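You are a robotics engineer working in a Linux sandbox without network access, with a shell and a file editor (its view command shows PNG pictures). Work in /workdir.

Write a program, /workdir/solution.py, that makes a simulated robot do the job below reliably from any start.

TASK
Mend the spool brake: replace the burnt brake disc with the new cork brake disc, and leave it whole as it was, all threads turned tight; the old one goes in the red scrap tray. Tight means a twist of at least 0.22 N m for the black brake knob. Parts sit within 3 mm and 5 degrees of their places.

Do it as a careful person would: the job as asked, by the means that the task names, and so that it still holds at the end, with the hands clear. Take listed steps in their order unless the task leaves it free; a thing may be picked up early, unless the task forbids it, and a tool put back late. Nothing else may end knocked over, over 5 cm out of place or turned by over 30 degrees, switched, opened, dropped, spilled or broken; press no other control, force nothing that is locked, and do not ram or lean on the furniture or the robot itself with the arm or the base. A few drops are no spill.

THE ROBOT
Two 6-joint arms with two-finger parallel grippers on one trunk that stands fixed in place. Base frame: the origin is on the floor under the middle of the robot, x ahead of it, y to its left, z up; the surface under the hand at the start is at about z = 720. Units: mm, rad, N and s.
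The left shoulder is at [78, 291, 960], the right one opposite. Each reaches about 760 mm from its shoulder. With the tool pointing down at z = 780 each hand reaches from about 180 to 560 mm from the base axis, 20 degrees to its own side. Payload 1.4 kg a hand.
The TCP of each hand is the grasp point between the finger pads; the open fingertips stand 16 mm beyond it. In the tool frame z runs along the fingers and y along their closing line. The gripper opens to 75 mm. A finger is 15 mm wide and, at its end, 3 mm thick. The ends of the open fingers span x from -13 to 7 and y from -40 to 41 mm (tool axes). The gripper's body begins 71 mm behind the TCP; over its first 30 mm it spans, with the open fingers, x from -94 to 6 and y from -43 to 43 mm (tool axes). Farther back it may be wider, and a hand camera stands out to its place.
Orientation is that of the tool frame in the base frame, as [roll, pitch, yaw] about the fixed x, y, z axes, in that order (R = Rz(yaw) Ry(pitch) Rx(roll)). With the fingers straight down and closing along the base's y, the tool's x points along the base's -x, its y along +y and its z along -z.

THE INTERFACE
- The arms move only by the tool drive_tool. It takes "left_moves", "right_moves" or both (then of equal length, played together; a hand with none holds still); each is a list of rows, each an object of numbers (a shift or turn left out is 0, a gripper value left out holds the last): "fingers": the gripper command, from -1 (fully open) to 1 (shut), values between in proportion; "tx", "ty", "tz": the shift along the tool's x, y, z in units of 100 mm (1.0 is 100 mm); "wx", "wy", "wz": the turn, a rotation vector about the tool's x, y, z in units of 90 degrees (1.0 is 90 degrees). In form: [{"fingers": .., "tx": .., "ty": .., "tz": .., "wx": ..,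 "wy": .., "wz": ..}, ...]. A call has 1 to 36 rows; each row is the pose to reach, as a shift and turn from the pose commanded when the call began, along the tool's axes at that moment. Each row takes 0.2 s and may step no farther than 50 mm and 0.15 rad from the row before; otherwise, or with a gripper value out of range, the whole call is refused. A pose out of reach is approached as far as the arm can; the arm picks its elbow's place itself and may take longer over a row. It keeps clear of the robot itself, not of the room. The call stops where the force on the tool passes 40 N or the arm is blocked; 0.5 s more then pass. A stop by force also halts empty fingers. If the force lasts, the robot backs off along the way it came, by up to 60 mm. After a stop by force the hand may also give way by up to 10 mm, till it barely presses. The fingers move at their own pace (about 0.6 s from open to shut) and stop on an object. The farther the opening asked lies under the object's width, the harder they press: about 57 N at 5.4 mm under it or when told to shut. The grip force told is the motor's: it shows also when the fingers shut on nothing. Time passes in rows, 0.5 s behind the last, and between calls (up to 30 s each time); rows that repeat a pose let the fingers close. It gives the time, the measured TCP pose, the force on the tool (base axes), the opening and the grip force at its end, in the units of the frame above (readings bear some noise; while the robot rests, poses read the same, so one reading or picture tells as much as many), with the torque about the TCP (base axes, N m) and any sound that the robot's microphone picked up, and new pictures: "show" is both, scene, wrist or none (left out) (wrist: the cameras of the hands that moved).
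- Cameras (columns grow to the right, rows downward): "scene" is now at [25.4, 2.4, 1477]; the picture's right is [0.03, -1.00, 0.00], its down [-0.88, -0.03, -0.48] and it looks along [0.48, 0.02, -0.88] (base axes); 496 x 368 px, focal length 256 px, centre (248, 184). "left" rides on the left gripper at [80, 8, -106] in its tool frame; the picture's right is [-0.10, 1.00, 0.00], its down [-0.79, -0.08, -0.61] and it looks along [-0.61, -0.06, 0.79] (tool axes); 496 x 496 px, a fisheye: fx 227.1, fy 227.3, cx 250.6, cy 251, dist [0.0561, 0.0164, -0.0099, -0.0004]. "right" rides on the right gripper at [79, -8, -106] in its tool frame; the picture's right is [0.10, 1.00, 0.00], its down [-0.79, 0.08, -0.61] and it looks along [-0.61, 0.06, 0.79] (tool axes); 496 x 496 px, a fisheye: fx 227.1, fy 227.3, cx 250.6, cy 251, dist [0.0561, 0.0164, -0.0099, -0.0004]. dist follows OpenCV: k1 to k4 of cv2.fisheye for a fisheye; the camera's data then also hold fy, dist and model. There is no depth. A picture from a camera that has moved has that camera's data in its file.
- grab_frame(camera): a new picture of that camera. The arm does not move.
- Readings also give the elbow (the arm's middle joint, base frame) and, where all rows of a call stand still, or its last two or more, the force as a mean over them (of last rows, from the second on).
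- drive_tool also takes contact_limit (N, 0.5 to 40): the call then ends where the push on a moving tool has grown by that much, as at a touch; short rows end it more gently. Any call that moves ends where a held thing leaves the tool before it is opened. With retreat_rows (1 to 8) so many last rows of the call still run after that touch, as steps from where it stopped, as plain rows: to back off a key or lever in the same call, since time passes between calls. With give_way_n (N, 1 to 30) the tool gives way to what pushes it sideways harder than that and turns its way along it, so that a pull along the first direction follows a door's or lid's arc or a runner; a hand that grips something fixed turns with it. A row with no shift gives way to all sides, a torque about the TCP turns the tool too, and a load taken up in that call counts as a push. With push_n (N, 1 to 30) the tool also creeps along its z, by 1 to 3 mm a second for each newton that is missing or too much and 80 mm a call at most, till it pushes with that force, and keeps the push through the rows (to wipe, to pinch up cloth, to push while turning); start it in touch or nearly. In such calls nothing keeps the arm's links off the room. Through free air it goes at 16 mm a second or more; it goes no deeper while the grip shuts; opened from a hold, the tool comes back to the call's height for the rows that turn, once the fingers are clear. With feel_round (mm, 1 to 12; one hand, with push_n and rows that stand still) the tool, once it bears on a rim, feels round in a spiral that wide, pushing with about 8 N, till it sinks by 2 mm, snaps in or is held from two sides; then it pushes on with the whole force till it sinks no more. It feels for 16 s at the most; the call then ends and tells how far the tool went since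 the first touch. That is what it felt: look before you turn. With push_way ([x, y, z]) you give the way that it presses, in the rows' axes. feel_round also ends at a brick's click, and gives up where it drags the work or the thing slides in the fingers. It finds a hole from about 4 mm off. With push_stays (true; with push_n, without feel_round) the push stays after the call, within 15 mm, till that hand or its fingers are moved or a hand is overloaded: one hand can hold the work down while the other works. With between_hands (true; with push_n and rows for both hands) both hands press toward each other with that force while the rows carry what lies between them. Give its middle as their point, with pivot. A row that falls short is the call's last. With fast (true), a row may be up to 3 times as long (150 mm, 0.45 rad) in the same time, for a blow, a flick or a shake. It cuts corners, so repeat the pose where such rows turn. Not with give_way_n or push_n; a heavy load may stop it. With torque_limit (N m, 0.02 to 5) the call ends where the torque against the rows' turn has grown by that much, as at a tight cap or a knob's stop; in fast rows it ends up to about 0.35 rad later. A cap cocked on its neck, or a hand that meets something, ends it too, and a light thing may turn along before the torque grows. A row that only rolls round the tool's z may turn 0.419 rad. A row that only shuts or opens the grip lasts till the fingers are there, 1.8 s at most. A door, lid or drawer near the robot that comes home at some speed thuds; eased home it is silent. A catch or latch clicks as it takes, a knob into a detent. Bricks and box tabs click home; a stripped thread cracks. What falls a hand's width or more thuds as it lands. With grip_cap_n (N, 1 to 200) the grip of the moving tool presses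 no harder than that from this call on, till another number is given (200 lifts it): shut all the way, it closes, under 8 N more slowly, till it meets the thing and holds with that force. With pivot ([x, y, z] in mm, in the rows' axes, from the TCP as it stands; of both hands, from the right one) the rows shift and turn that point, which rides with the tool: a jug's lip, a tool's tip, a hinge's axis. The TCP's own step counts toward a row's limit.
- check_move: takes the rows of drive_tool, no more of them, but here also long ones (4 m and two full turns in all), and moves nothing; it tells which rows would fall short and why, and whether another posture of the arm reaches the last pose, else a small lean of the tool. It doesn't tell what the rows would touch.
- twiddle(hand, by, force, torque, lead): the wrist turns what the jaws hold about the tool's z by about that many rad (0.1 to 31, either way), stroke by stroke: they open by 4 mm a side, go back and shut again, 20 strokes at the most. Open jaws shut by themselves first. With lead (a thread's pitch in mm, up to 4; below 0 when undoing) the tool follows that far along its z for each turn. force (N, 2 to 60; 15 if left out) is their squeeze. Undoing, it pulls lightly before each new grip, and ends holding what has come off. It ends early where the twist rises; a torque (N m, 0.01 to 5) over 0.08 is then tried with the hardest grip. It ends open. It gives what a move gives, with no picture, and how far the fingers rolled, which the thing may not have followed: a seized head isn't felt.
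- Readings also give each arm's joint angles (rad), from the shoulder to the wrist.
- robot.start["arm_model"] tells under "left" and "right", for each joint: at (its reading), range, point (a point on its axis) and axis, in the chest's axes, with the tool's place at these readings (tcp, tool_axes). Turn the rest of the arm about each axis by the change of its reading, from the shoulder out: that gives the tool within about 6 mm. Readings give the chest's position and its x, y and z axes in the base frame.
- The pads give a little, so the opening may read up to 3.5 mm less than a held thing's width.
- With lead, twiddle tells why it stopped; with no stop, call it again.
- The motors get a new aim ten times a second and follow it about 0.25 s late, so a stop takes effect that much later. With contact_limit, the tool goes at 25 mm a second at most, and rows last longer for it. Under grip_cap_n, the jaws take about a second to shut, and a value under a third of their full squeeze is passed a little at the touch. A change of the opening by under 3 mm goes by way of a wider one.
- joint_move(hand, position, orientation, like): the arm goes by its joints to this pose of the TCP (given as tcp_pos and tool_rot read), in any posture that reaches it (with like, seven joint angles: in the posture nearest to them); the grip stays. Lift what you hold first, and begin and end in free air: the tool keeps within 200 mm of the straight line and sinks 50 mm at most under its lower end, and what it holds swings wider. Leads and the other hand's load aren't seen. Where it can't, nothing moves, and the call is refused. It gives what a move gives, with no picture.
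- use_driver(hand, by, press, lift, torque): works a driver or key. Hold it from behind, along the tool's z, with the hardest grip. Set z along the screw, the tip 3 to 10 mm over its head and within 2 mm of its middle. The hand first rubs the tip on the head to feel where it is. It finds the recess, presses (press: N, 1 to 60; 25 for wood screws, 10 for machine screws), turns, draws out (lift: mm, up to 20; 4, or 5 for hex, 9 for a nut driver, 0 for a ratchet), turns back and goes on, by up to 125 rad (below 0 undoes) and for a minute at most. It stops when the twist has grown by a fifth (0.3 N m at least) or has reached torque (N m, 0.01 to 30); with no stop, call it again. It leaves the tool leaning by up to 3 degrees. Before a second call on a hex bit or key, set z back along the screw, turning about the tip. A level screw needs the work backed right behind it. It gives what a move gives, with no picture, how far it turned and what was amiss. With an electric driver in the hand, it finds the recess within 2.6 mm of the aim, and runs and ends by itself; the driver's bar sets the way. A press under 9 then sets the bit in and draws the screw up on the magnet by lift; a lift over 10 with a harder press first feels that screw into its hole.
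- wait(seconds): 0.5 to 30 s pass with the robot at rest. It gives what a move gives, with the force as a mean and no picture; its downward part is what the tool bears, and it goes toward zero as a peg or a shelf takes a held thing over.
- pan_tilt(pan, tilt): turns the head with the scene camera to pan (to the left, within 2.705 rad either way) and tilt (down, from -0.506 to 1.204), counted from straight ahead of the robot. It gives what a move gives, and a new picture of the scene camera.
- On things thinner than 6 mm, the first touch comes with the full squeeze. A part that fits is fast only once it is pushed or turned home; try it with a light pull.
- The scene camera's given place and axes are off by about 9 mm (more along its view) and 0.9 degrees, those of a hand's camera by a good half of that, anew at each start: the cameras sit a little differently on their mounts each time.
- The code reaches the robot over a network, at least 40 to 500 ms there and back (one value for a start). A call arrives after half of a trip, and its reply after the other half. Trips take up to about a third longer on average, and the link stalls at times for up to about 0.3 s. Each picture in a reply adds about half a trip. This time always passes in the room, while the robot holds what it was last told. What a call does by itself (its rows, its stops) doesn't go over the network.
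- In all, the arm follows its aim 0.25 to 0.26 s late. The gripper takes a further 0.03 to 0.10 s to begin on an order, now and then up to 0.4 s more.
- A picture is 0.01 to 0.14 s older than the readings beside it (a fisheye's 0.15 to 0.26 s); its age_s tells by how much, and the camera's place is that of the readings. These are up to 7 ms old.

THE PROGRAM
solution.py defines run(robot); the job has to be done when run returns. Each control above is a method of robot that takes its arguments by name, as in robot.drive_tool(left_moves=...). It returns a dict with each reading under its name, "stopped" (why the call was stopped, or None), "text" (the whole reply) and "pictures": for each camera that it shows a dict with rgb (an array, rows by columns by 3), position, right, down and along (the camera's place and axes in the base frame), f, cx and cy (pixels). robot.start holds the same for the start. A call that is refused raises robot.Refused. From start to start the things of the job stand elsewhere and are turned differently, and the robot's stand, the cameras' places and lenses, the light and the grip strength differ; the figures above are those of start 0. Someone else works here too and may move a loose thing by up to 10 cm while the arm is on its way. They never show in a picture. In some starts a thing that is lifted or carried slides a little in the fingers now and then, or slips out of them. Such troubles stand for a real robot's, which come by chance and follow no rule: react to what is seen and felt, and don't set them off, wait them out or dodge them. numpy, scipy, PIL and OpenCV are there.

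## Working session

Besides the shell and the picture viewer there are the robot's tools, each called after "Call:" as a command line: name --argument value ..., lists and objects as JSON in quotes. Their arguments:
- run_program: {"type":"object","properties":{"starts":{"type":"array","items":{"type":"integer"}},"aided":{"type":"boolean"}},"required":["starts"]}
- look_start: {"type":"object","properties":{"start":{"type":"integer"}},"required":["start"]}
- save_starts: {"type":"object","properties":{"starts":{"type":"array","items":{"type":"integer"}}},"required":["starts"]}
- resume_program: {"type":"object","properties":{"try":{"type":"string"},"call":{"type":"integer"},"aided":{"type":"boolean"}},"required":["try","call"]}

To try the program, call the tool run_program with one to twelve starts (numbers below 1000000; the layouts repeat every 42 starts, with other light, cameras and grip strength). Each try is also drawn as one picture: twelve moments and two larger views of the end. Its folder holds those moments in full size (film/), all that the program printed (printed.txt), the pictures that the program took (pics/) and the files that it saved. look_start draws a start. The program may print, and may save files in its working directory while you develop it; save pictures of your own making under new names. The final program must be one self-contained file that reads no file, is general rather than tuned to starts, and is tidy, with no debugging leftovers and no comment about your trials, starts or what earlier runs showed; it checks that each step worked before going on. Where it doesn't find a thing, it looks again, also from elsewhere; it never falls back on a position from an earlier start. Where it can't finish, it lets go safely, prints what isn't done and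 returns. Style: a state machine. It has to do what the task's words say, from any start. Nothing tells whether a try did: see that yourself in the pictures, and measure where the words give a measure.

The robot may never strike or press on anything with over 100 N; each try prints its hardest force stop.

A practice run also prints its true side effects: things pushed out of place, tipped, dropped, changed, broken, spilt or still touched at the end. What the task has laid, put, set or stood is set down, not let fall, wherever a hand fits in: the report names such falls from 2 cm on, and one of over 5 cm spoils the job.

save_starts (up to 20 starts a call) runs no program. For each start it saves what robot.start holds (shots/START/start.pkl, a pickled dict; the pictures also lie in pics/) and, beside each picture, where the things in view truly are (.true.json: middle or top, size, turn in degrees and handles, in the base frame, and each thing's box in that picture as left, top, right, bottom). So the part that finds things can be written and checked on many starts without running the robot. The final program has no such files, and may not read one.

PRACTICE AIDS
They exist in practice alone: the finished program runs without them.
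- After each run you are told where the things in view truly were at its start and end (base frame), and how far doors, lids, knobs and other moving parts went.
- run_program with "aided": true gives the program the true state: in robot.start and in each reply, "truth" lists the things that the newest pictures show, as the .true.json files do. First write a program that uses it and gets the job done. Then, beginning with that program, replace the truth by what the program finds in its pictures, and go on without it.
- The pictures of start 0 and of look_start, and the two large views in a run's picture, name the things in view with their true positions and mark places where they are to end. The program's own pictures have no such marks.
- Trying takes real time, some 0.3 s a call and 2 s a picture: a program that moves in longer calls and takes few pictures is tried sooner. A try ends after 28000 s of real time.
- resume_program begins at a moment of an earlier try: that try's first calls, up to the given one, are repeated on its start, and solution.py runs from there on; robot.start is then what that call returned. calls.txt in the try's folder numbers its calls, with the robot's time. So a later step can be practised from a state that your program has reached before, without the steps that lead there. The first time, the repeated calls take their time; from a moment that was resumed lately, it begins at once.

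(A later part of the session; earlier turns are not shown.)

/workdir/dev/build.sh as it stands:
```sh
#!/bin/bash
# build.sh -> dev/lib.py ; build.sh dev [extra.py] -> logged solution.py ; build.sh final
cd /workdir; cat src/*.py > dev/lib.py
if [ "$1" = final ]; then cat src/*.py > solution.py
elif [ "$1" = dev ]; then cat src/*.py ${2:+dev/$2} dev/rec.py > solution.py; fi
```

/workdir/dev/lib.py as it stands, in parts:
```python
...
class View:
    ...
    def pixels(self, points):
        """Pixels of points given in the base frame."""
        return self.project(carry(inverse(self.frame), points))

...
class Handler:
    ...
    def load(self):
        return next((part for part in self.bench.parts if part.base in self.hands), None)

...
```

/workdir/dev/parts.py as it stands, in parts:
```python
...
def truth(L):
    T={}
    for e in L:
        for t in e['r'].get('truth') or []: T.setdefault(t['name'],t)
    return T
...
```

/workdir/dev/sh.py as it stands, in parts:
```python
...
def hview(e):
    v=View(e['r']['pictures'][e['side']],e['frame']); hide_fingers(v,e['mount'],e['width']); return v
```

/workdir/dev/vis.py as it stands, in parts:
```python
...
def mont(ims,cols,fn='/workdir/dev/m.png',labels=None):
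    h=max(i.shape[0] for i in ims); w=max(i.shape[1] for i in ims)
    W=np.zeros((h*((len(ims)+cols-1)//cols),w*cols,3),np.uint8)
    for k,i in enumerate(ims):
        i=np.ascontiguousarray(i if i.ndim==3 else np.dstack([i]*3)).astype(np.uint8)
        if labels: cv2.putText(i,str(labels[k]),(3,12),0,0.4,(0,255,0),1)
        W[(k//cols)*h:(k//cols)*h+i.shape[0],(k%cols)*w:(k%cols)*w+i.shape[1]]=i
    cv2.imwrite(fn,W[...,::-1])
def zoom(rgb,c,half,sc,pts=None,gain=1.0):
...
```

```bash
cd /workdir; cat src/70_handling.py src/80_thread.py
```

```text
# ---------------------------------------------------------------- handling the parts

# How far a part's pose may be off, along and about its own axes.
LYING = [5, 5, 5, 0.03, 0.03]
SPOTTED = [8, 8, 10, 0.05, 0.05]
SEATED = [1.5, 1.5, 5, 0.04, 0.04]
HELD = [4, 1, 4, 0.04, 0.06]
SLID = [9, 1, 9, 0.06, 0.25]


class Handler:
    """Picks parts up and sets them down, with one hand at work and the other at rest."""

    def __init__(self, robot):
        self.robot, self.bench = robot, Bench()
        self.hands = [Hand(robot, "left"), Hand(robot, "right")]
        self.hand = None

    @property
    def load(self):
        return next((part for part in self.bench.parts if part.base in self.hands), None)

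    # ------------------------------------------------------------ moving

    def rest(self):
        """Takes the working hand out of the way."""
        hand = self.hand
        if hand is not None:
            porch = hand.porch(hand.aim)
            level = Planner(self.bench, None).safe_level(hand, hand.aim, porch, None)
            hand.go(raised(hand.aim, np.clip(level - hand.aim[2, 3], 0, 90)), porch, hand.rest_pose(),
                    step=45, opening=OPEN)
        self.hand = None

    def employ(self, hand):
        """Makes this the working hand; the first time, it takes its bearings from the stand."""
        if hand is not self.hand and not hand.corrected:
            point = self.bench.stand.frame[:3, 3]
            if hand.distance(point) < 640:
                self.finds_stand(self.travel(hand, hand.lookout(point), opening=OPEN))

    def travel(self, hand, goal, **options):
        """Takes the hand over everything in its way, as low as it can, and returns its view."""
        start, stations = hand.aim, []
        if hand is not self.hand:
            self.rest()
            start = hand.porch(goal)
            stations, self.hand = [start], hand
        load = self.load
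        level = Planner(self.bench, load).safe_level(hand, start, goal, load and load.local)
        stations += [raised(frame, level - frame[2, 3]) for frame in (start, goal)
                     if level > frame[2, 3]]
        return hand.look(*stations, goal, **options)

    def home_in(self, target, observe, within, tries):
        """Steers the hand by sight to where target() wants it; returns the shift still missing."""
        hand = self.hand
        for _ in range(tries):
            observe(hand.look(hand.steer(target()), step=8))
            distance, angle = gap(hand.frame, target())
            if distance < within and angle < within * DEG:
                break
        return target()[:3, 3] - hand.frame[:3, 3]

    # ------------------------------------------------------------ seeing

    def finds_stand(self, view):
        """Corrects the hand's pose by the stand or, where that has been moved, the stand's."""
        hand, stand = self.hand, self.bench.stand
        seen = fit_stand(view, stand.frame)
        if seen is None:
            rough = stand.find(view, stand.frame[:3, 3], 140)
            seen = None if rough is None else fit_stand(view, rough)
        if seen is None:
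            return False
        seen = min((seen @ pose(axes=turn(k * 90 * DEG * UP)) for k in range(4)),
                   key=lambda each: gap(view.frame @ each, stand.frame)[1])
        found = levelled(view.frame @ seen, TABLE)
        distance, angle = gap(found, stand.frame)
        if distance > (18 if hand.corrected else 60) or angle > (6 if hand.corrected else 10) * DEG:
            stand.frame = found
        view.frame = stand.frame @ inverse(seen)
        hand.correct(view.frame)
        for other in self.hands:
            if not other.corrected:
                other.offset = hand.offset * [1, 1, 0]
        return True

    def sight_stand(self, view):
        if not self.finds_stand(view):
            raise Trouble("the stand is not in sight")

    def spot_part(self, view, part, middle, half):
        """The part's pose where a view shows it within a square, or None."""
        fits = [fit_part(view, part, pose(point), SPOTTED)
                for point in part_candidates(view, part, middle, half)]
        fits = [(frame, quality) for frame, quality in fits
                if not any(other.colour is part.colour
                           and np.linalg.norm(frame[:2, 3] - other.frame[:2, 3]) < other.radius
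                           for other in self.bench.others(part))]
        frame, quality = max(fits, key=lambda fit: fit[1], default=(None, 0))
        return frame if quality > 0.75 else None

    def sight_part(self, part, view):
        """Brings up to date where a part lies as seen from the working hand."""
        if part.base is self.bench.stand:
            self.sight_stand(view)
            return
        frame, quality = fit_part(view, part, part.frame, LYING)
        if quality < 0.75:
            frame = self.spot_part(view, part, part.frame[:3, 3], 130)
        if frame is None:
            part.lose()
            raise Trouble(f"the {part.name} is not where it was")
        part.put(None, frame)

    def sight_load(self, view):
        """Checks that the hand still holds its part, and sees how that sits in the fingers now."""
        part, hand = self.load, self.hand
        if not self.grips(part):
            raise Trouble(f"the {part.name} has slipped out")
        frame, quality = fit_part(view, part, part.frame, HELD)
        if quality < 0.8:
            slid, better = fit_part(view, part, part.frame, SLID, (24, 16, 10, 6, 3, 3))
            if better > quality + 0.1:
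                frame, quality = slid, better
        if quality > 0.5:
            part.put(hand, frame)
        part.hide(view)
        return quality > 0.5

    def sight_both(self, view):
        if not self.sight_load(view):
            raise Trouble(f"the {self.load.name} does not show in the hand")
        self.sight_stand(view)

    def grips(self, part):
        return part.squeeze + 3 < self.hand.width < part.width + 5

    def is_seated(self, part, view):
        frame, quality = fit_part(view, part, self.bench.seat(part), SEATED)
        distance = np.linalg.norm(frame[:3, 3] - self.bench.seat(part)[:3, 3])
        return quality > 0.6 and distance < 3 and slant(frame) < 4 * DEG

    # ------------------------------------------------------------ taking

    def places(self, part, base):
        """Where a part may be set down on the stand, in the tray or (None) on the table."""
        bench = self.bench
        if base is bench.stand:
            return [(0.0, bench.seat(part))]
        if base is bench.tray:
            return [(0.15 * np.hypot(x, y), base.frame @ pose([x, y, base.face]))
                    for x in (0, -12, 12) for y in (0, -25, 25)]
        kept = None
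        if part is not bench.hub and bench.hub.base is bench.stand:
            route = Planner(bench, bench.hub).route(self.hands, bench.hub.frame, bench.spots(bench.hub))
            kept = route and route.give.frame
        return bench.spots(part, kept)

    def plan(self, part, base, hands, swing):
        planner, places = Planner(self.bench, part, swing), self.places(part, base)
        return (planner.route(hands, part.frame, places)
                or base and planner.route(hands, part.frame, planner.relays(self.hands, places)))

    def hover(self, part, route):
        """The pose from which the hand looks at a part before it takes it."""
        top = part.frame[2, 3] + part.height
        if self.bench.on_axis(part.frame):
            top = max(top, TABLE + SPINDLE_TOP)
        return raised(grasp(part.frame, route.take.yaw, route.hold),
                      top + 28 - part.frame[2, 3] - part.low)

    def approach(self, part, base):
        """Brings an open hand over the part, in a posture that will also do for setting it down."""
        route, swing = None, self.swing(part)
        for _ in range(5):
            route = (route and self.plan(part, base, [route.hand], swing)
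                     or self.plan(part, base, self.hands, swing))
            if not route:
                raise Trouble(f"no hand can take the {part.name} there")
            hand = route.hand
            if hand is self.hand:
                distance, angle = gap(hand.frame, self.hover(part, route))
                if distance < 22 and angle < 15 * DEG and hand.width > OPEN - 1:
                    return route
            elif part.base is not self.bench.stand:
                self.employ(hand)
            self.sight_part(part, self.travel(hand, self.hover(part, route), opening=OPEN))
        raise Trouble(f"the hand does not get over the {part.name}")

    def straddle(self, part, route, rise=0.0):
        """Lowers the open fingers round the part."""
        def target(height):
            return lambda: raised(grasp(part.frame, route.take.yaw, route.hold), rise + height)

        def observe(view):
            self.sight_part(part, view)

        miss = self.home_in(target(part.height - part.low + 8 - rise), observe, 4, 3)
        if np.linalg.norm(miss) < 6:
            miss = self.home_in(target(0), observe, 1.8, 4)
        if np.linalg.norm(miss[:2]) > 3.5 or not -5.5 < miss[2] < 3:
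            raise Trouble(f"the fingers do not get round the {part.name}")

    def fetch(self, part, base):
        """Picks the part up and lifts it clear."""
        route = self.approach(part, base)
        self.straddle(part, route)
        hand, threaded = self.hand, self.bench.on_axis(part.frame)
        lift = TABLE + SPINDLE_TOP + 20 - part.frame[2, 3] if threaded else 30
        hand.go(opening=part.squeeze)
        if not self.grips(part):
            raise Trouble(f"the fingers have missed the {part.name}")
        part.put(hand, hand.frame @ route.hold)
        goal = raised(hand.aim, max(lift, 30) + 4)
        self.sight_load(hand.look(goal, step=8))
        if goal[2, 3] - hand.frame[2, 3] > 20:
            raise Trouble(f"the {part.name} does not come up")

    def swing(self, part):
        return 45 * DEG if part is self.bench.knob else 0.0

    # ------------------------------------------------------------ setting down

    def bring(self, part, base):
        """Takes a part to the stand, the tray or (None) the table, or one leg of the way."""
        if self.load is not part:
            self.fetch(part, base)
        planner, places = Planner(self.bench, part, self.swing(part)), self.places(part, base)
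        give = planner.posture(self.hand, part.local, places)
        if give is None and base is not None:
            base, give = None, planner.posture(self.hand, part.local, planner.relays(self.hands, places))
        if give is None:
            raise Trouble(f"there is no place for the {part.name}")
        if base is not self.bench.stand:
            self.set_down(part, base, give)
        elif part is self.bench.knob:
            return give
        else:
            self.slide_on(part, give.yaw)

    def let_go(self, part, base, frame):
        """Opens the fingers, draws them off upward and returns the view from there."""
        hand = self.hand
        hand.go(opening=min(part.width + 22, OPEN))
        part.put(base, frame)
        top = TABLE + SPINDLE_TOP if self.bench.on_axis(frame) else frame[2, 3]
        rise = max(top - frame[2, 3] - 16, part.height) - part.low + 28
        return hand.look(raised(hand.aim, rise), step=12, opening=OPEN)

    def set_down(self, part, base, give):
        hand, bench = self.hand, self.bench
        frame = give.frame
        view = self.travel(hand, raised(grasp(frame, give.yaw, part.local), 45))
        self.sight_load(view)
        if base is bench.tray:
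            found = bench.tray.find(view, frame[:3, 3], 140)
            if found is None:
                raise Trouble("the scrap tray is not in sight")
            shift, bench.tray.frame = found[:3, 3] - bench.tray.frame[:3, 3], found
            frame = shifted(frame, shift)
            if np.linalg.norm(shift) > 20 or bench.tray.beyond(frame[:3, 3]) > -44:
                return
        elif not bench.is_free(view, frame[:3, 3], part):
            raise Trouble(f"the place for the {part.name} is taken")
        under = min(part.low, 0)
        low = hand.steer(raised(grasp(frame, give.yaw, part.local), -under - 9))
        hand.go(raised(low, hand.aim[2, 3] - low[2, 3]), low, step=8)
        if not self.grips(part):
            raise Trouble(f"the {part.name} has slipped out")
        view = self.let_go(part, None, pose(part.frame[:3, 3] + under * UP))
        self.sight_part(part, view)
        if base is bench.tray and bench.tray.beyond(part.frame[:3, 3]) < -20:
            part.put(base, part.frame)

    def line_up(self, part, yaw, height, within):
        """Brings the held part onto the spindle's axis, at a height over the table."""
        def target():
            return grasp(raised(self.bench.stand.frame, height), yaw, part.local)

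        return self.home_in(target, self.sight_both, within, 5)

    def slide_on(self, part, yaw):
        """Lowers the held part along the spindle and leaves it on its seat."""
        bench = self.bench
        over = grasp(raised(bench.stand.frame, SPINDLE_TOP + 20), yaw, part.local)
        self.sight_both(self.travel(self.hand, over))
        if np.linalg.norm(self.line_up(part, yaw, SPINDLE_TOP + 8, 1.5)[:2]) > 2.5:
            raise Trouble(f"the {part.name} does not line up with the spindle")
        for height in (SPINDLE_TOP - 10, part.seat + 12, part.seat):
            if height < part.frame[2, 3] - TABLE - 3:
                miss = self.line_up(part, yaw, height, 4 if height > part.seat else 3)
                if miss[2] < -6:
                    raise Trouble(f"the {part.name} does not slide down the spindle")
        view = self.let_go(part, bench.stand, bench.seat(part))
        self.sight_stand(view)
        if not self.is_seated(part, view):
            part.lose()
            raise Trouble(f"the {part.name} is not on its seat")


# ---------------------------------------------------------------- turning the knob

STROKE_OPENING = 60.0
GRIP_RISE = 5.0


class Strokes:
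    """Commands that turn a hand about the spindle's true axis, learnt at three headings."""

    def __init__(self, handler, yaw, swing, hold, height, observe, way):
        self.hand, self.stand, self.knob = handler.hand, handler.bench.stand, handler.bench.knob
        self.yaw, self.hold = yaw, hold
        self.start, self.end = -way * swing, way * swing
        angles, biases = [self.start, 0.0, self.end], []
        for angle in angles:
            hand = self.hand
            goal = hand.steer(self.true(angle, height))
            observe(hand.look(*line(hand.aim, goal, angle=0.25)))
            biases.append(np.r_[hand.command[:3, 3] - hand.frame[:3, 3],
                                turn_vector(hand.command[:3, :3] @ hand.frame[:3, :3].T)])
        self.bias = np.polyfit(angles, biases, 2)

    def true(self, angle, height):
        return grasp(raised(self.stand.frame, height), self.yaw + angle, self.hold)

    def command(self, angle, height):
        true, bias = self.true(angle, height), angle ** np.array([2, 1, 0]) @ self.bias
        return pose(true[:3, 3] + bias[:3], turn(bias[3:]) @ true[:3, :3])

    def sweep(self, start, end, height, pace=0.135):
        count = int(abs(end - start) / pace) + 1
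        return [(self.command(angle, height), None) for angle in np.linspace(start, end, count + 1)[1:]]

    def run(self, steps, **options):
        stopped = self.hand.run(steps, **options)
        if stopped:
            raise Trouble(stopped)

    def regrip(self, angle, height, new_height):
        """Opens at one heading, and shuts again at the stroke's start."""
        here, there = self.command(angle, height), self.command(self.start, new_height)
        self.run([(here, None), (here, STROKE_OPENING)] + self.sweep(angle, self.start, new_height)
                 + [(there, None), (there, self.knob.squeeze)])

    def lifts(self, steps, angle, height):
        """Plays the steps, then pulls lightly; tells whether the knob follows upward."""
        before = self.hand.reading[2, 3]
        self.run(steps + [(self.command(angle, height + 12), None)] * 2)
        if self.hand.reading[2, 3] - before < 3:
            return False
        self.run([(self.command(angle, height + 22), None)] * 2)
        return self.hand.reading[2, 3] - before > 9
```

```bash
cd /workdir; cat src/90_job.py; cat dev/rec.py dev/sh.py dev/parts.py dev/vis.py; echo ------; cat dev/b5.py; echo -----; cat dev/b8.py; ls runs
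```

```text
# ---------------------------------------------------------------- the job, as a state machine

class Job(Handler):
    """Each state is a method; what is known of the parts decides which comes next."""

    def __init__(self, robot):
        super().__init__(robot)
        self.surveyed = self.tight = self.troubled = False
        self.undone = 0.0       # by how much the knob had to be turned to come off

    def next_state(self):
        bench = self.bench
        if self.troubled:
            return self.recover
        if not self.surveyed:
            return self.survey
        if self.load is None and any(part.missing for part in bench.parts):
            return self.search
        if bench.burnt.base is not bench.tray:
            if bench.knob.base is bench.stand:
                return self.unscrew_knob
            if not bench.is_parked(bench.knob):
                return self.park_knob
            if not bench.is_parked(bench.bush):
                return self.park_bush
            if not bench.is_parked(bench.hub):
                return self.park_hub
            return self.scrap_burnt_disc
        if bench.cork.base is not bench.stand:
            return self.fit_cork_disc
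        if bench.hub.base is not bench.stand:
            return self.fit_hub
        if bench.bush.base is not bench.stand:
            return self.fit_bush
        if bench.knob.base is not bench.stand:
            return self.start_knob
        if not self.tight:
            return self.tighten_knob
        return None

    def survey(self):
        bench = self.bench
        for hand in self.hands:
            hand.go(hand.rest_pose(), step=45)
        view = View(self.robot.pan_tilt(pan=0.0, tilt=1.08)["pictures"]["scene"])
        view.hide(view.pixels(np.array([[x, y, PLATFORM_TOP] for x in (0, PLATFORM_FRONT)
                                        for y in (-PLATFORM_SIDE, PLATFORM_SIDE)])))
        bench.survey(view)
        for part in (bench.burnt, bench.hub, bench.bush, bench.knob):
            part.put(bench.stand, bench.seat(part))
        bench.cork.put(None, bench.board.frame)
        bench.cork.lose()
        self.surveyed = True

    def locate(self, part, view, middle):
        """Whether a view shows the missing part, on the spindle or near a point."""
        bench = self.bench
        near = np.linalg.norm(bench.stand.frame[:2, 3] - middle[:2]) < 120
        if near and self.finds_stand(view) and self.is_seated(part, view):
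            part.put(bench.stand, bench.seat(part))
            return True
        for height in (4, 20):
            frame = self.spot_part(view, part, np.r_[middle[:2], TABLE + height], 190)
            if frame is not None:
                inside = part is bench.burnt and bench.tray.beyond(frame[:3, 3]) < -20
                part.put(bench.tray if inside else None, frame)
                return True
        return False

    def search(self):
        part = next(part for part in self.bench.parts if part.missing)
        last = part.frame[:3, 3]
        for point in [last] + [last + 160 * heading(angle) for angle in np.arange(6) * 60 * DEG]:
            hand = min(self.hands, key=lambda hand: hand.distance(point) - 120 * (hand is self.hand))
            self.employ(hand)
            if self.locate(part, self.travel(hand, hand.lookout(point), opening=OPEN), point):
                return
        raise Trouble(f"the {part.name} is not to be found")

    def recover(self):
        """Lets go of what is not properly held, and draws the hand back."""
        hand, part = self.hand, self.load
        self.troubled = False
        if hand is None:
            return
        if part is not None and self.grips(part):
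            before = hand.frame[2, 3]
            hand.go(raised(hand.frame, 18), step=8)
            if hand.frame[2, 3] - before > 6:
                return
            hand.go(raised(hand.frame, 0), step=8)
        if part is not None:
            part.lose()
        hand.go(opening=OPEN)
        hand.go(raised(hand.aim, np.clip(TABLE + 140 - hand.aim[2, 3], 0, 100)), step=15)

    def unscrew_knob(self):
        knob, swing = self.bench.knob, self.swing(self.bench.knob)
        route = self.approach(knob, None)
        self.straddle(knob, route, GRIP_RISE)
        hand, height = self.hand, knob.seat + GRIP_RISE
        strokes = Strokes(self, route.take.yaw, swing, route.hold, height, self.sight_stand, 1)
        while self.undone < 12 * 2 * np.pi:
            strokes.regrip(strokes.end, height, height)
            if not self.grips(knob):
                raise Trouble("the fingers have missed the knob")
            self.undone += 2 * swing
            level = hand.frame[2, 3]
            if strokes.lifts(strokes.sweep(strokes.start, strokes.end, height), strokes.end, height):
                under = SPINDLE_TOP + hand.frame[2, 3] - level
                frame = hand.frame @ route.hold
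                knob.put(hand, raised(frame, TABLE + under - frame[2, 3]))
                self.sight_load(hand.look())
                return
        raise Trouble("the knob does not come off")

    def park_knob(self):
        self.bring(self.bench.knob, None)

    def park_bush(self):
        self.bring(self.bench.bush, None)

    def park_hub(self):
        self.bring(self.bench.hub, None)

    def scrap_burnt_disc(self):
        self.bring(self.bench.burnt, self.bench.tray)

    def fit_cork_disc(self):
        self.bring(self.bench.cork, self.bench.stand)

    def fit_hub(self):
        self.bring(self.bench.hub, self.bench.stand)

    def fit_bush(self):
        self.bring(self.bench.bush, self.bench.stand)

    def start_knob(self):
        bench, knob = self.bench, self.bench.knob
        give = self.bring(knob, bench.stand)
        if give is None:
            return
        hand, swing = self.hand, self.swing(knob)
        over = grasp(raised(bench.stand.frame, SPINDLE_TOP + 20), give.yaw, knob.local)
        self.sight_both(self.travel(hand, over))
        strokes = Strokes(self, give.yaw, swing, knob.local, SPINDLE_TOP + 12, self.sight_both, -1)
        for attempt in range(5):
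            strokes.hold = knob.local
            strokes.run(strokes.sweep(strokes.end, strokes.start, SPINDLE_TOP + 14))
            miss = self.line_up(knob, give.yaw + strokes.start, SPINDLE_TOP + 4, 0.9)
            self.sight_both(hand.look(raised(hand.aim, -12), step=4))
            note('pressed', attempt, miss, knob.frame[:3, 3] - bench.stand.frame[:3, 3], hand.force)
            strokes.hold = knob.local
            strokes.run(strokes.sweep(strokes.start, strokes.end, SPINDLE_TOP - 8), show="wrist")
            self.sight_both(hand.view())
            note('turned', knob.frame[:3, 3] - bench.stand.frame[:3, 3], hand.force, hand.moment * 100)
            if not strokes.lifts([], strokes.end, SPINDLE_TOP):
                break
        else:
            raise Trouble("the thread does not take")
        strokes.run([(strokes.command(strokes.end, SPINDLE_TOP), None)] * 2)
        self.sight_stand(self.let_go(knob, bench.stand, bench.seat(knob)))

    def tighten_knob(self):
        knob, swing = self.bench.knob, self.swing(self.bench.knob)
        route = self.approach(knob, self.bench.stand)
        self.straddle(knob, route, GRIP_RISE)
        hand, height, turned = self.hand, knob.seat + GRIP_RISE, 2 * swing
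        strokes = Strokes(self, route.take.yaw, swing, route.hold, height, self.sight_stand, -1)
        for stroke in range(32):
            strokes.regrip(strokes.end, height, height)
            turned += 2 * swing
            slow = turned > self.undone - 2.1 * np.pi / 2
            stopped = hand.run(strokes.sweep(strokes.start, strokes.end, height, 0.05 if slow else 0.135), torque_limit=0.3)
            note('stroke', stroke, slow, stopped, hand.width, hand.force, hand.moment * 100)
            if stopped:
                break
        for k in range(4):
            hand.look()
            note('hold', hand.force, hand.moment * 100, hand.reply[hand.side + '_tool_rot'])
            if hand.moment[2] > 0.45: break
            hand.go(swung(hand.aim, self.bench.stand.frame[:3, 3], -0.04 * UP))
        view = self.let_go(knob, self.bench.stand, self.bench.seat(knob))
        self.sight_stand(view)
        note('seated', self.is_seated(knob, view))
        self.tight = True


def run(robot):
    job = Job(robot)
    troubles = 0
    while troubles < 6:
        state = job.next_state()
        if state is None:
            break
        note('STATE', state.__name__)
        try:
            state()
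        except Trouble as trouble:
            troubles += 1
            job.troubled = True
            note('TROUBLE', trouble)
    if job.load is None:
        job.rest()


import pickle,traceback,time
np.set_printoptions(precision=1,suppress=True,linewidth=200)
LOG=[]; TRUTH={}; JOB=[]
def _pack(r):
    r=dict(r); r['pictures']={k:dict(p,rgb=cv2.imencode('.png',np.asarray(p['rgb']))[1]) for k,p in (r.get('pictures') or {}).items()}; return r
class Rec:
    def __init__(s,robot):
        s._r=robot; s.start=robot.start; s.Refused=robot.Refused; s._t(robot.start); LOG.append(dict(call='start',kw={},r=_pack(robot.start)))
    def _t(s,r):
        for t in r.get('truth') or []: TRUTH[t['name']]=t
    def __getattr__(s,n):
        def f(**kw):
            r=getattr(s._r,n)(**kw); s._t(r); LOG.append(dict(call=n,kw=kw,r=_pack(r)))
            if r.get('stopped'): note('   stopped:',r['stopped'][:150])
            for l in r['text'].split('\n'):
                if not l.startswith(('left_','right_','chest','head','clock','right joints','left joints','stopped','stops so','truth')) and l.strip(): note('   text:',l[:200])
            return r
        return f
_f=open('out.txt','w'); _p=print
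def note(*a): _p('%3d %4d'%(len(LOG)-1,LOG[-1]['r'].get('clock',0)),*a,file=_f,flush=True)
def print(*a): note('PRINT',*a); _p(*a)
NAMES={'knob':'black brake knob','bush':'red spring bush','hub':'grey spool hub','burnt disc':'burnt brake disc','cork disc':'new cork brake disc'}
def trs(part):
    t=TRUTH.get(NAMES[part.name]); s=TRUTH.get('orange spindle stand')
    if not t or not s: return ''
    return 'TRUE %s t%s y%d'%([int(round(x)) for x in np.array(t['centre'])-[s['centre'][0],s['centre'][1],720+part.height/2]],t.get('tilt'),t['yaw'])
def rel(part): return part.frame[:3,3]-JOB[0].bench.stand.frame[:3,3]
_view=Hand.view
def _v(self):
    v=_view(self); b=JOB[0].bench
    LOG[-1].update(side=self.side,frame=v.frame.copy(),mount=self.mount.copy(),width=self.width,stand=b.stand.frame.copy(),parts={p.name:p.frame for p in b.parts if p.local is not None}); return v
Hand.view=_v
def _wrap(cls,name,after):
    f=getattr(cls,name)
    def g(self,*a,**k):
        r=f(self,*a,**k); after(self,r,*a,**k); return r
    setattr(cls,name,g)
_fit=fit_part; Q=[0]
def fit_part(*a,**k):
    r=_fit(*a,**k); Q[0]=r[1]; return r
_wrap(Job,'__init__',lambda s,r,robot:JOB.append(s))
def _lean(hold): return round(np.arcsin(inverse(hold)[0,2])/DEG,1)
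_wrap(Handler,'approach',lambda s,r,p,*a:note(' route',p.name,r.hand.side,'lean',_lean(r.hold),'cost %.0f'%r.cost,'veer %d'%((r.take.yaw-r.hand.bearing(r.take.frame))/DEG),'to',r.give.frame[:2,3],'off',r.hand.offset,turn_vector(r.hand.tilt)/DEG,'mount',r.hand.calibrated))
_wrap(Handler,'home_in',lambda s,r,*a:note('  home miss',r,'F',s.hand.force,'lag',s.hand.aim[:3,3]-s.hand.frame[:3,3]))
_wrap(Handler,'sight_load',lambda s,r,*a:note('   load',s.load.name,'q%.2f'%Q[0],'w',s.hand.width,s.load.local[:3,3],_lean(s.load.local),'at',rel(s.load),trs(s.load)))
_wrap(Handler,'sight_part',lambda s,r,p,*a:None if p.base is not None else note('   part',p.name,'q%.2f'%Q[0],rel(p),'slant %.1f'%(slant(p.frame)/DEG),trs(p)))
_wrap(Handler,'is_seated',lambda s,r,p,*a:note('  seated',p.name,r,'q%.2f'%Q[0],trs(p)))
_wrap(Handler,'let_go',lambda s,r,p,*a:note('  let go',p.name,trs(p)))
_run=run
def run(robot):
    try: _run(Rec(robot))
    except Exception: note(traceback.format_exc()); raise
    finally: note('END'); pickle.dump(LOG,open('log.pkl','wb'))
from lib import *
import pickle,json
from vis import mont,zoom
np.set_printoptions(precision=2,suppress=True,linewidth=200)
def shot(s):
    d=pickle.load(open(f'/workdir/shots/{s}/start.pkl','rb')); T={}
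    for c in ('scene','left','right'):
        for t in json.load(open(f'/workdir/shots/{s}/pics/000_{c}.true.json'))['things']: T[t['name']]=t
    return d,T
def up(a): return np.ascontiguousarray(np.clip(a[::-1,::-1]*170,0,255).astype(np.uint8))
import glob
def load(run,start='*'):
    d=glob.glob(f'/workdir/runs/{int(run):03d}_start{start}')[0]; L=pickle.load(open(d+'/log.pkl','rb'))
    for e in L:
        for p in e['r']['pictures'].values():
            if p['rgb'].ndim<3: p['rgb']=cv2.imdecode(p['rgb'],1)
    return L
def hview(e):
    v=View(e['r']['pictures'][e['side']],e['frame']); hide_fingers(v,e['mount'],e['width']); return v
from sh import *
B=Bench(); knob,bush,hub,burnt,cork=B.parts; stand,tray,board=B.stand,B.tray,B.board
def draw(v,part,F,sc=3,half=60,gain=1.6):
    if part.wave:
        g=inverse(v.frame)@F
        c,_=max((fit_outline(v,part,g,s,[1e-3]*3+[1e-5]*2,(4,3,3)) for s in (0,.26,-.26)),key=lambda x:x[1]); F=placed(F,c)
    seen=inverse(v.frame)@F; p,_,cr=part.outline(inverse(seen)[:3,3]); px=v.pixels(carry(F,p)); sh=v.shows(px)
    return zoom(v.rgb,px.mean(0),half,sc,[(px[sh&~cr],(0,255,0)),(px[sh&cr],(0,160,255)),(px[~sh],(255,0,255))],gain=gain)
def truth(L):
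    T={}
    for e in L:
        for t in e['r'].get('truth') or []: T.setdefault(t['name'],t)
    return T
class Fake:
    def __init__(s,start): s.start=start
def cview(e,held=True):
    """view corrected by the stand, with the held part hidden in a copy"""
    v=hview(e); T=v.frame@inverse(e['mount'])
    for P in B.parts:
        p=e['parts'].get(P.name)
        if p is not None and e['width']<70 and np.linalg.norm(p[:3,3]-T[:3,3])<40: P.put(None,p); P.hide(v)
    seen=fit_stand(v,e['stand'])
    if seen is None: return None,None
    w=hview(e); D=e['stand']@inverse(seen)@inverse(w.frame); w.frame=e['stand']@inverse(seen); return w,D
def true_rel(e,name):
    T={t['name']:t for t in e['r'].get('truth') or []}
    if name not in T or 'orange spindle stand' not in T: return None,None
    return np.array(T[name]['centre'])-np.r_[T['orange spindle stand']['centre'][:2],720],T[name].get('tilt')
from base import *
import cv2
from scipy import ndimage as ndi
from scipy.optimize import least_squares
class Cam:
    def __init__(s,p):
        s.rgb=np.asarray(p['rgb']); s.f=np.array([p['f'],p.get('fy',p['f'])]); s.c=np.array([p['cx'],p['cy']]); s.k=np.array(p['dist']) if 'dist' in p else None
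        s.pos=np.array(p['position'],float); s.R=Rot.from_matrix(np.array([p['right'],p['down'],p['along']]).T).as_matrix()
    def proj(s,X):
        X=np.asarray(X,float)
        if s.k is None: return X[...,:2]/X[...,2:]*s.f+s.c
        r=np.hypot(X[...,0],X[...,1])+1e-9; t=np.arctan2(r,X[...,2]); t2=t*t
        td=t*(1+t2*(s.k[0]+t2*(s.k[1]+t2*(s.k[2]+t2*s.k[3]))))
        return X[...,:2]*(td/r)[...,None]*s.f+s.c
    def ray(s,uv):
        m=(np.asarray(uv,float)-s.c)/s.f
        if s.k is None: d=np.concatenate([m,np.ones(m.shape[:-1]+(1,))],-1); return d/np.linalg.norm(d,axis=-1,keepdims=True)
        td=np.linalg.norm(m,axis=-1)+1e-9; t=td.copy()
        for i in range(8):
            t2=t*t; t=td/(1+t2*(s.k[0]+t2*(s.k[1]+t2*(s.k[2]+t2*s.k[3]))))
        return np.concatenate([m*(np.sin(t)/td)[...,None],np.cos(t)[...,None]],-1)
    def w2p(s,X): return s.proj((np.asarray(X,float)-s.pos)@s.R)
    def plane(s,uv,z):
        d=s.ray(uv)@s.R.T; return s.pos+d*((z-s.pos[2])/d[...,2])[...,None]
def mont(ims,cols,fn='/workdir/dev/m.png',labels=None):
    h=max(i.shape[0] for i in ims); w=max(i.shape[1] for i in ims)
    W=np.zeros((h*((len(ims)+cols-1)//cols),w*cols,3),np.uint8)
    for k,i in enumerate(ims):
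        i=np.ascontiguousarray(i if i.ndim==3 else np.dstack([i]*3)).astype(np.uint8)
        if labels: cv2.putText(i,str(labels[k]),(3,12),0,0.4,(0,255,0),1)
        W[(k//cols)*h:(k//cols)*h+i.shape[0],(k%cols)*w:(k%cols)*w+i.shape[1]]=i
    cv2.imwrite(fn,W[...,::-1])
def zoom(rgb,c,half,sc,pts=None,gain=1.0):
    M=np.array([[sc,0,(half-c[0])*sc],[0,sc,(half-c[1])*sc]],float)
    im=cv2.warpAffine(rgb,M,(int(2*half*sc),)*2,flags=cv2.INTER_CUBIC)
    if gain!=1: im=(255*(np.clip(im,0,255)/255.)**(1/gain)).astype(np.uint8)
    for P,col in (pts or []):
        for p in np.reshape(P,(-1,2)):
            q=M[:,:2]@p+M[:,2]
            if np.all(np.abs(q)<1e4): cv2.circle(im,(int(round(q[0])),int(round(q[1]))),1,col,-1)
    return im
def find_edges(img,uv,n,reach,floor):
    """strongest rise of img along n; returns offset, strength"""
    s=np.arange(-reach-2,reach+2.01,0.5); t=np.c_[-n[:,1],n[:,0]]
    prof=0
    for a in (-1,0,1):
        P=uv[:,None]+s[None,:,None]*n[:,None]+a*t[:,None]
        prof=prof+ndi.map_coordinates(img,[P[...,1],P[...,0]],order=1,mode='nearest')/3
    g=ndi.gaussian_filter1d(prof,1.5,axis=1,order=1,mode='nearest')*2
    w=g*np.exp(-0.5*(s/(reach*1.0))**2); w[:,:4]=w[:,-4:]=-1e9
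    peak=(g>=np.roll(g,1,1))&(g>np.roll(g,-1,1)); w[~peak]=-1e9
    k=np.clip(w.argmax(1),1,len(s)-2); i=np.arange(len(uv)); a,b,c=g[i,k-1],g[i,k],g[i,k+1]
    off=s[k]+0.5*np.clip(0.5*(a-c)/np.minimum(a-2*b+c,-1e-9),-1,1)
    return off,(w[i,k]>-1e8)&(b>floor),b
------
from parts import *
ims=[];lab=[];out=[]
for d in sorted(glob.glob('/workdir/runs/01[24]_start*')):
    run,s=d.split('/')[-1].split('_start'); L=load(run,s); T=truth(L); c=np.array(T['new cork brake disc']['centre'])-[0,0,3]; st=np.array(T['orange spindle stand']['centre'])
    n=0
    for i,e in enumerate(L):
        if 'side' not in e or e['width']<70: continue
        v=hview(e); g=c+(np.r_[(e['stand'][:3,3]-st)[:2],0] if 'stand' in e else 0)
        t=[t for t in e['r']['truth'] if 'cork' in t['name']]
        if not t or abs(t[0]['centre'][2]-745)>1: continue
        px=v.pixels(g); dist=np.linalg.norm(g-v.frame[:3,3])
        if not v.shows(px[None])[0] or dist>290 or np.linalg.norm(px-[250,225])>130 or n>=7: continue
        n+=1
        fits=[fit_part(v,cork,pose(p),SPOTTED) for p in part_candidates(v,cork,g,130)]
        good=[(q,F) for F,q in fits if np.linalg.norm((F[:3,3]-g)[:2])<28]; bad=[q for F,q in fits if np.linalg.norm((F[:3,3]-g)[:2])>=28]
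        q,F=max(good,key=lambda x:x[0],default=(0,pose(g)))
        F2,q2=fit_part(v,cork,F,LYING)
        out.append('%s %d d%d q%.2f/%.2f z%.1f/%.1f sl%.1f bad%.2f'%(s,i,dist,q,q2,F[2,3],F2[2,3],slant(F2)/DEG,max(bad,default=0)))
        if dist<200: ims.append(draw(v,cork,F2,sc=2,half=60)); lab.append(f'{s} {i} q{q2:.2f}')
print(' | '.join(out))
mont(ims[:24],8,labels=lab)
-----
from parts import *
import sys
np.set_printoptions(precision=1,suppress=True,linewidth=200,sign=' ',floatmode='fixed')
NAMES={'knob':'black brake knob','bush':'red spring bush','hub':'grey spool hub','burnt disc':'burnt brake disc','cork disc':'new cork brake disc'}
HT={'knob':24,'bush':12,'hub':36,'burnt disc':6,'cork disc':6}
def local_truth(L,part,idx):
    D=[]
    for i in idx:
        e=L[i]
        if 'side' not in e: continue
        t,tilt=true_rel(e,NAMES[part.name]); v,_=cview(e)
        if t is None or v is None or np.linalg.norm(t[:2])>30: continue
        D.append((i,v.frame@inverse(e['mount']),t+e['stand'][:3,3],tilt)); G=inverse(e['frame']@inverse(e['mount']))@e['parts'][part.name]
    def res(c):
        F=placed(G,np.r_[c,0]); return np.concatenate([np.r_[(carry(H@F,[0,0,HT[part.name]/2])-t)/1.0,(slant(H@F)/DEG-tilt)/0.5] for i,H,t,tilt in D])
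    sol=min((least_squares(res,[0,0,0,0,a],loss='soft_l1') for a in (-.1,0,.1)),key=lambda s:s.cost)
    return placed(G,np.r_[sol.x,0]),np.std(sol.fun)
def lean(F): return np.arcsin(inverse(F)[0,2])/DEG
def check(run,s,part,idx,show=()):
    L=load(run,s); F,sd=local_truth(L,part,idx); print(run,s,part.name,'true local',F[:3,3],'lean %.1f'%lean(F),'side %.1f'%(F[1,2]/DEG),'sd %.2f'%sd)
    ims=[];out=[]
    for i in idx:
        e=L[i]
        if 'side' not in e: continue
        v=hview(e); H=e['frame']@inverse(e['mount'])
        R,q=fit_part(v,part,placed(H@F,np.array([1.5,0.5,-1.5,0.04,0.03,0])),HELD); R0=inverse(H)@R
        out.append('%d q%.2f %s %s'%(i,q,(inverse(F)@R0)[:3,3],turn_vector((inverse(F)@R0)[:3,:3])[:2]/DEG))
        if i in show: ims.append(draw(v,part,R,sc=2,half=80,gain=1.3))
    print(' | '.join(out)); return ims
if __name__=='__main__':
    ims=check(14,51,knob,range(207,229),(207,208,216))
    ims+=check(14,51,cork,range(105,118),(105,106,116))
    ims+=check(14,51,cork,range(132,152),(137,))
    ims+=check(14,42,cork,range(112,121),(112,113,115))
    mont(ims,5)
004_start0
005_start0
006_start0
007_start0
008_start0
009_start9
010_start12
011_start12
012_start44
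012_start45
012_start50
012_start51
012_start56
012_start57
012_start59
012_start64
012_start75
012_start77
013_start42
013_start51
013_start64
013_start75
014_start42
014_start51
014_start64
014_start75
```

```bash
cd /workdir/dev; ./build.sh; cat > c1.py <<'EOF'
from parts import *
ims=[];lab=[]
for run,s in ((14,42),(14,51),(14,64),(14,75)):
    L=load(run,s); T=truth(L); c=np.array(T['new cork brake disc']['centre']); st=np.array(T['orange spindle stand']['centre'])
    idx=[]
    for i,e in enumerate(L):
        if 'side' not in e: continue
        t=[t for t in e['r']['truth'] if 'cork' in t['name']]
        if not t: continue
        g=np.array(t[0]['centre'])+np.r_[(e['stand'][:3,3]-st)[:2],0]
        if np.linalg.norm(g-e['frame'][:3,3])<190 and abs(g[0]-c[0])<30: idx.append((i,g))
    idx=[idx[int(k)] for k in np.linspace(0,len(idx)-1,5)] if idx else []
    for i,g in idx:
        v=hview(L[i]); ims.append(zoom(v.rgb,v.pixels(g),90,1.7)); lab.append(f'{s} {i}')
mont(ims,5,labels=lab)
EOF
python c1.py
```

```text
(no output)
```

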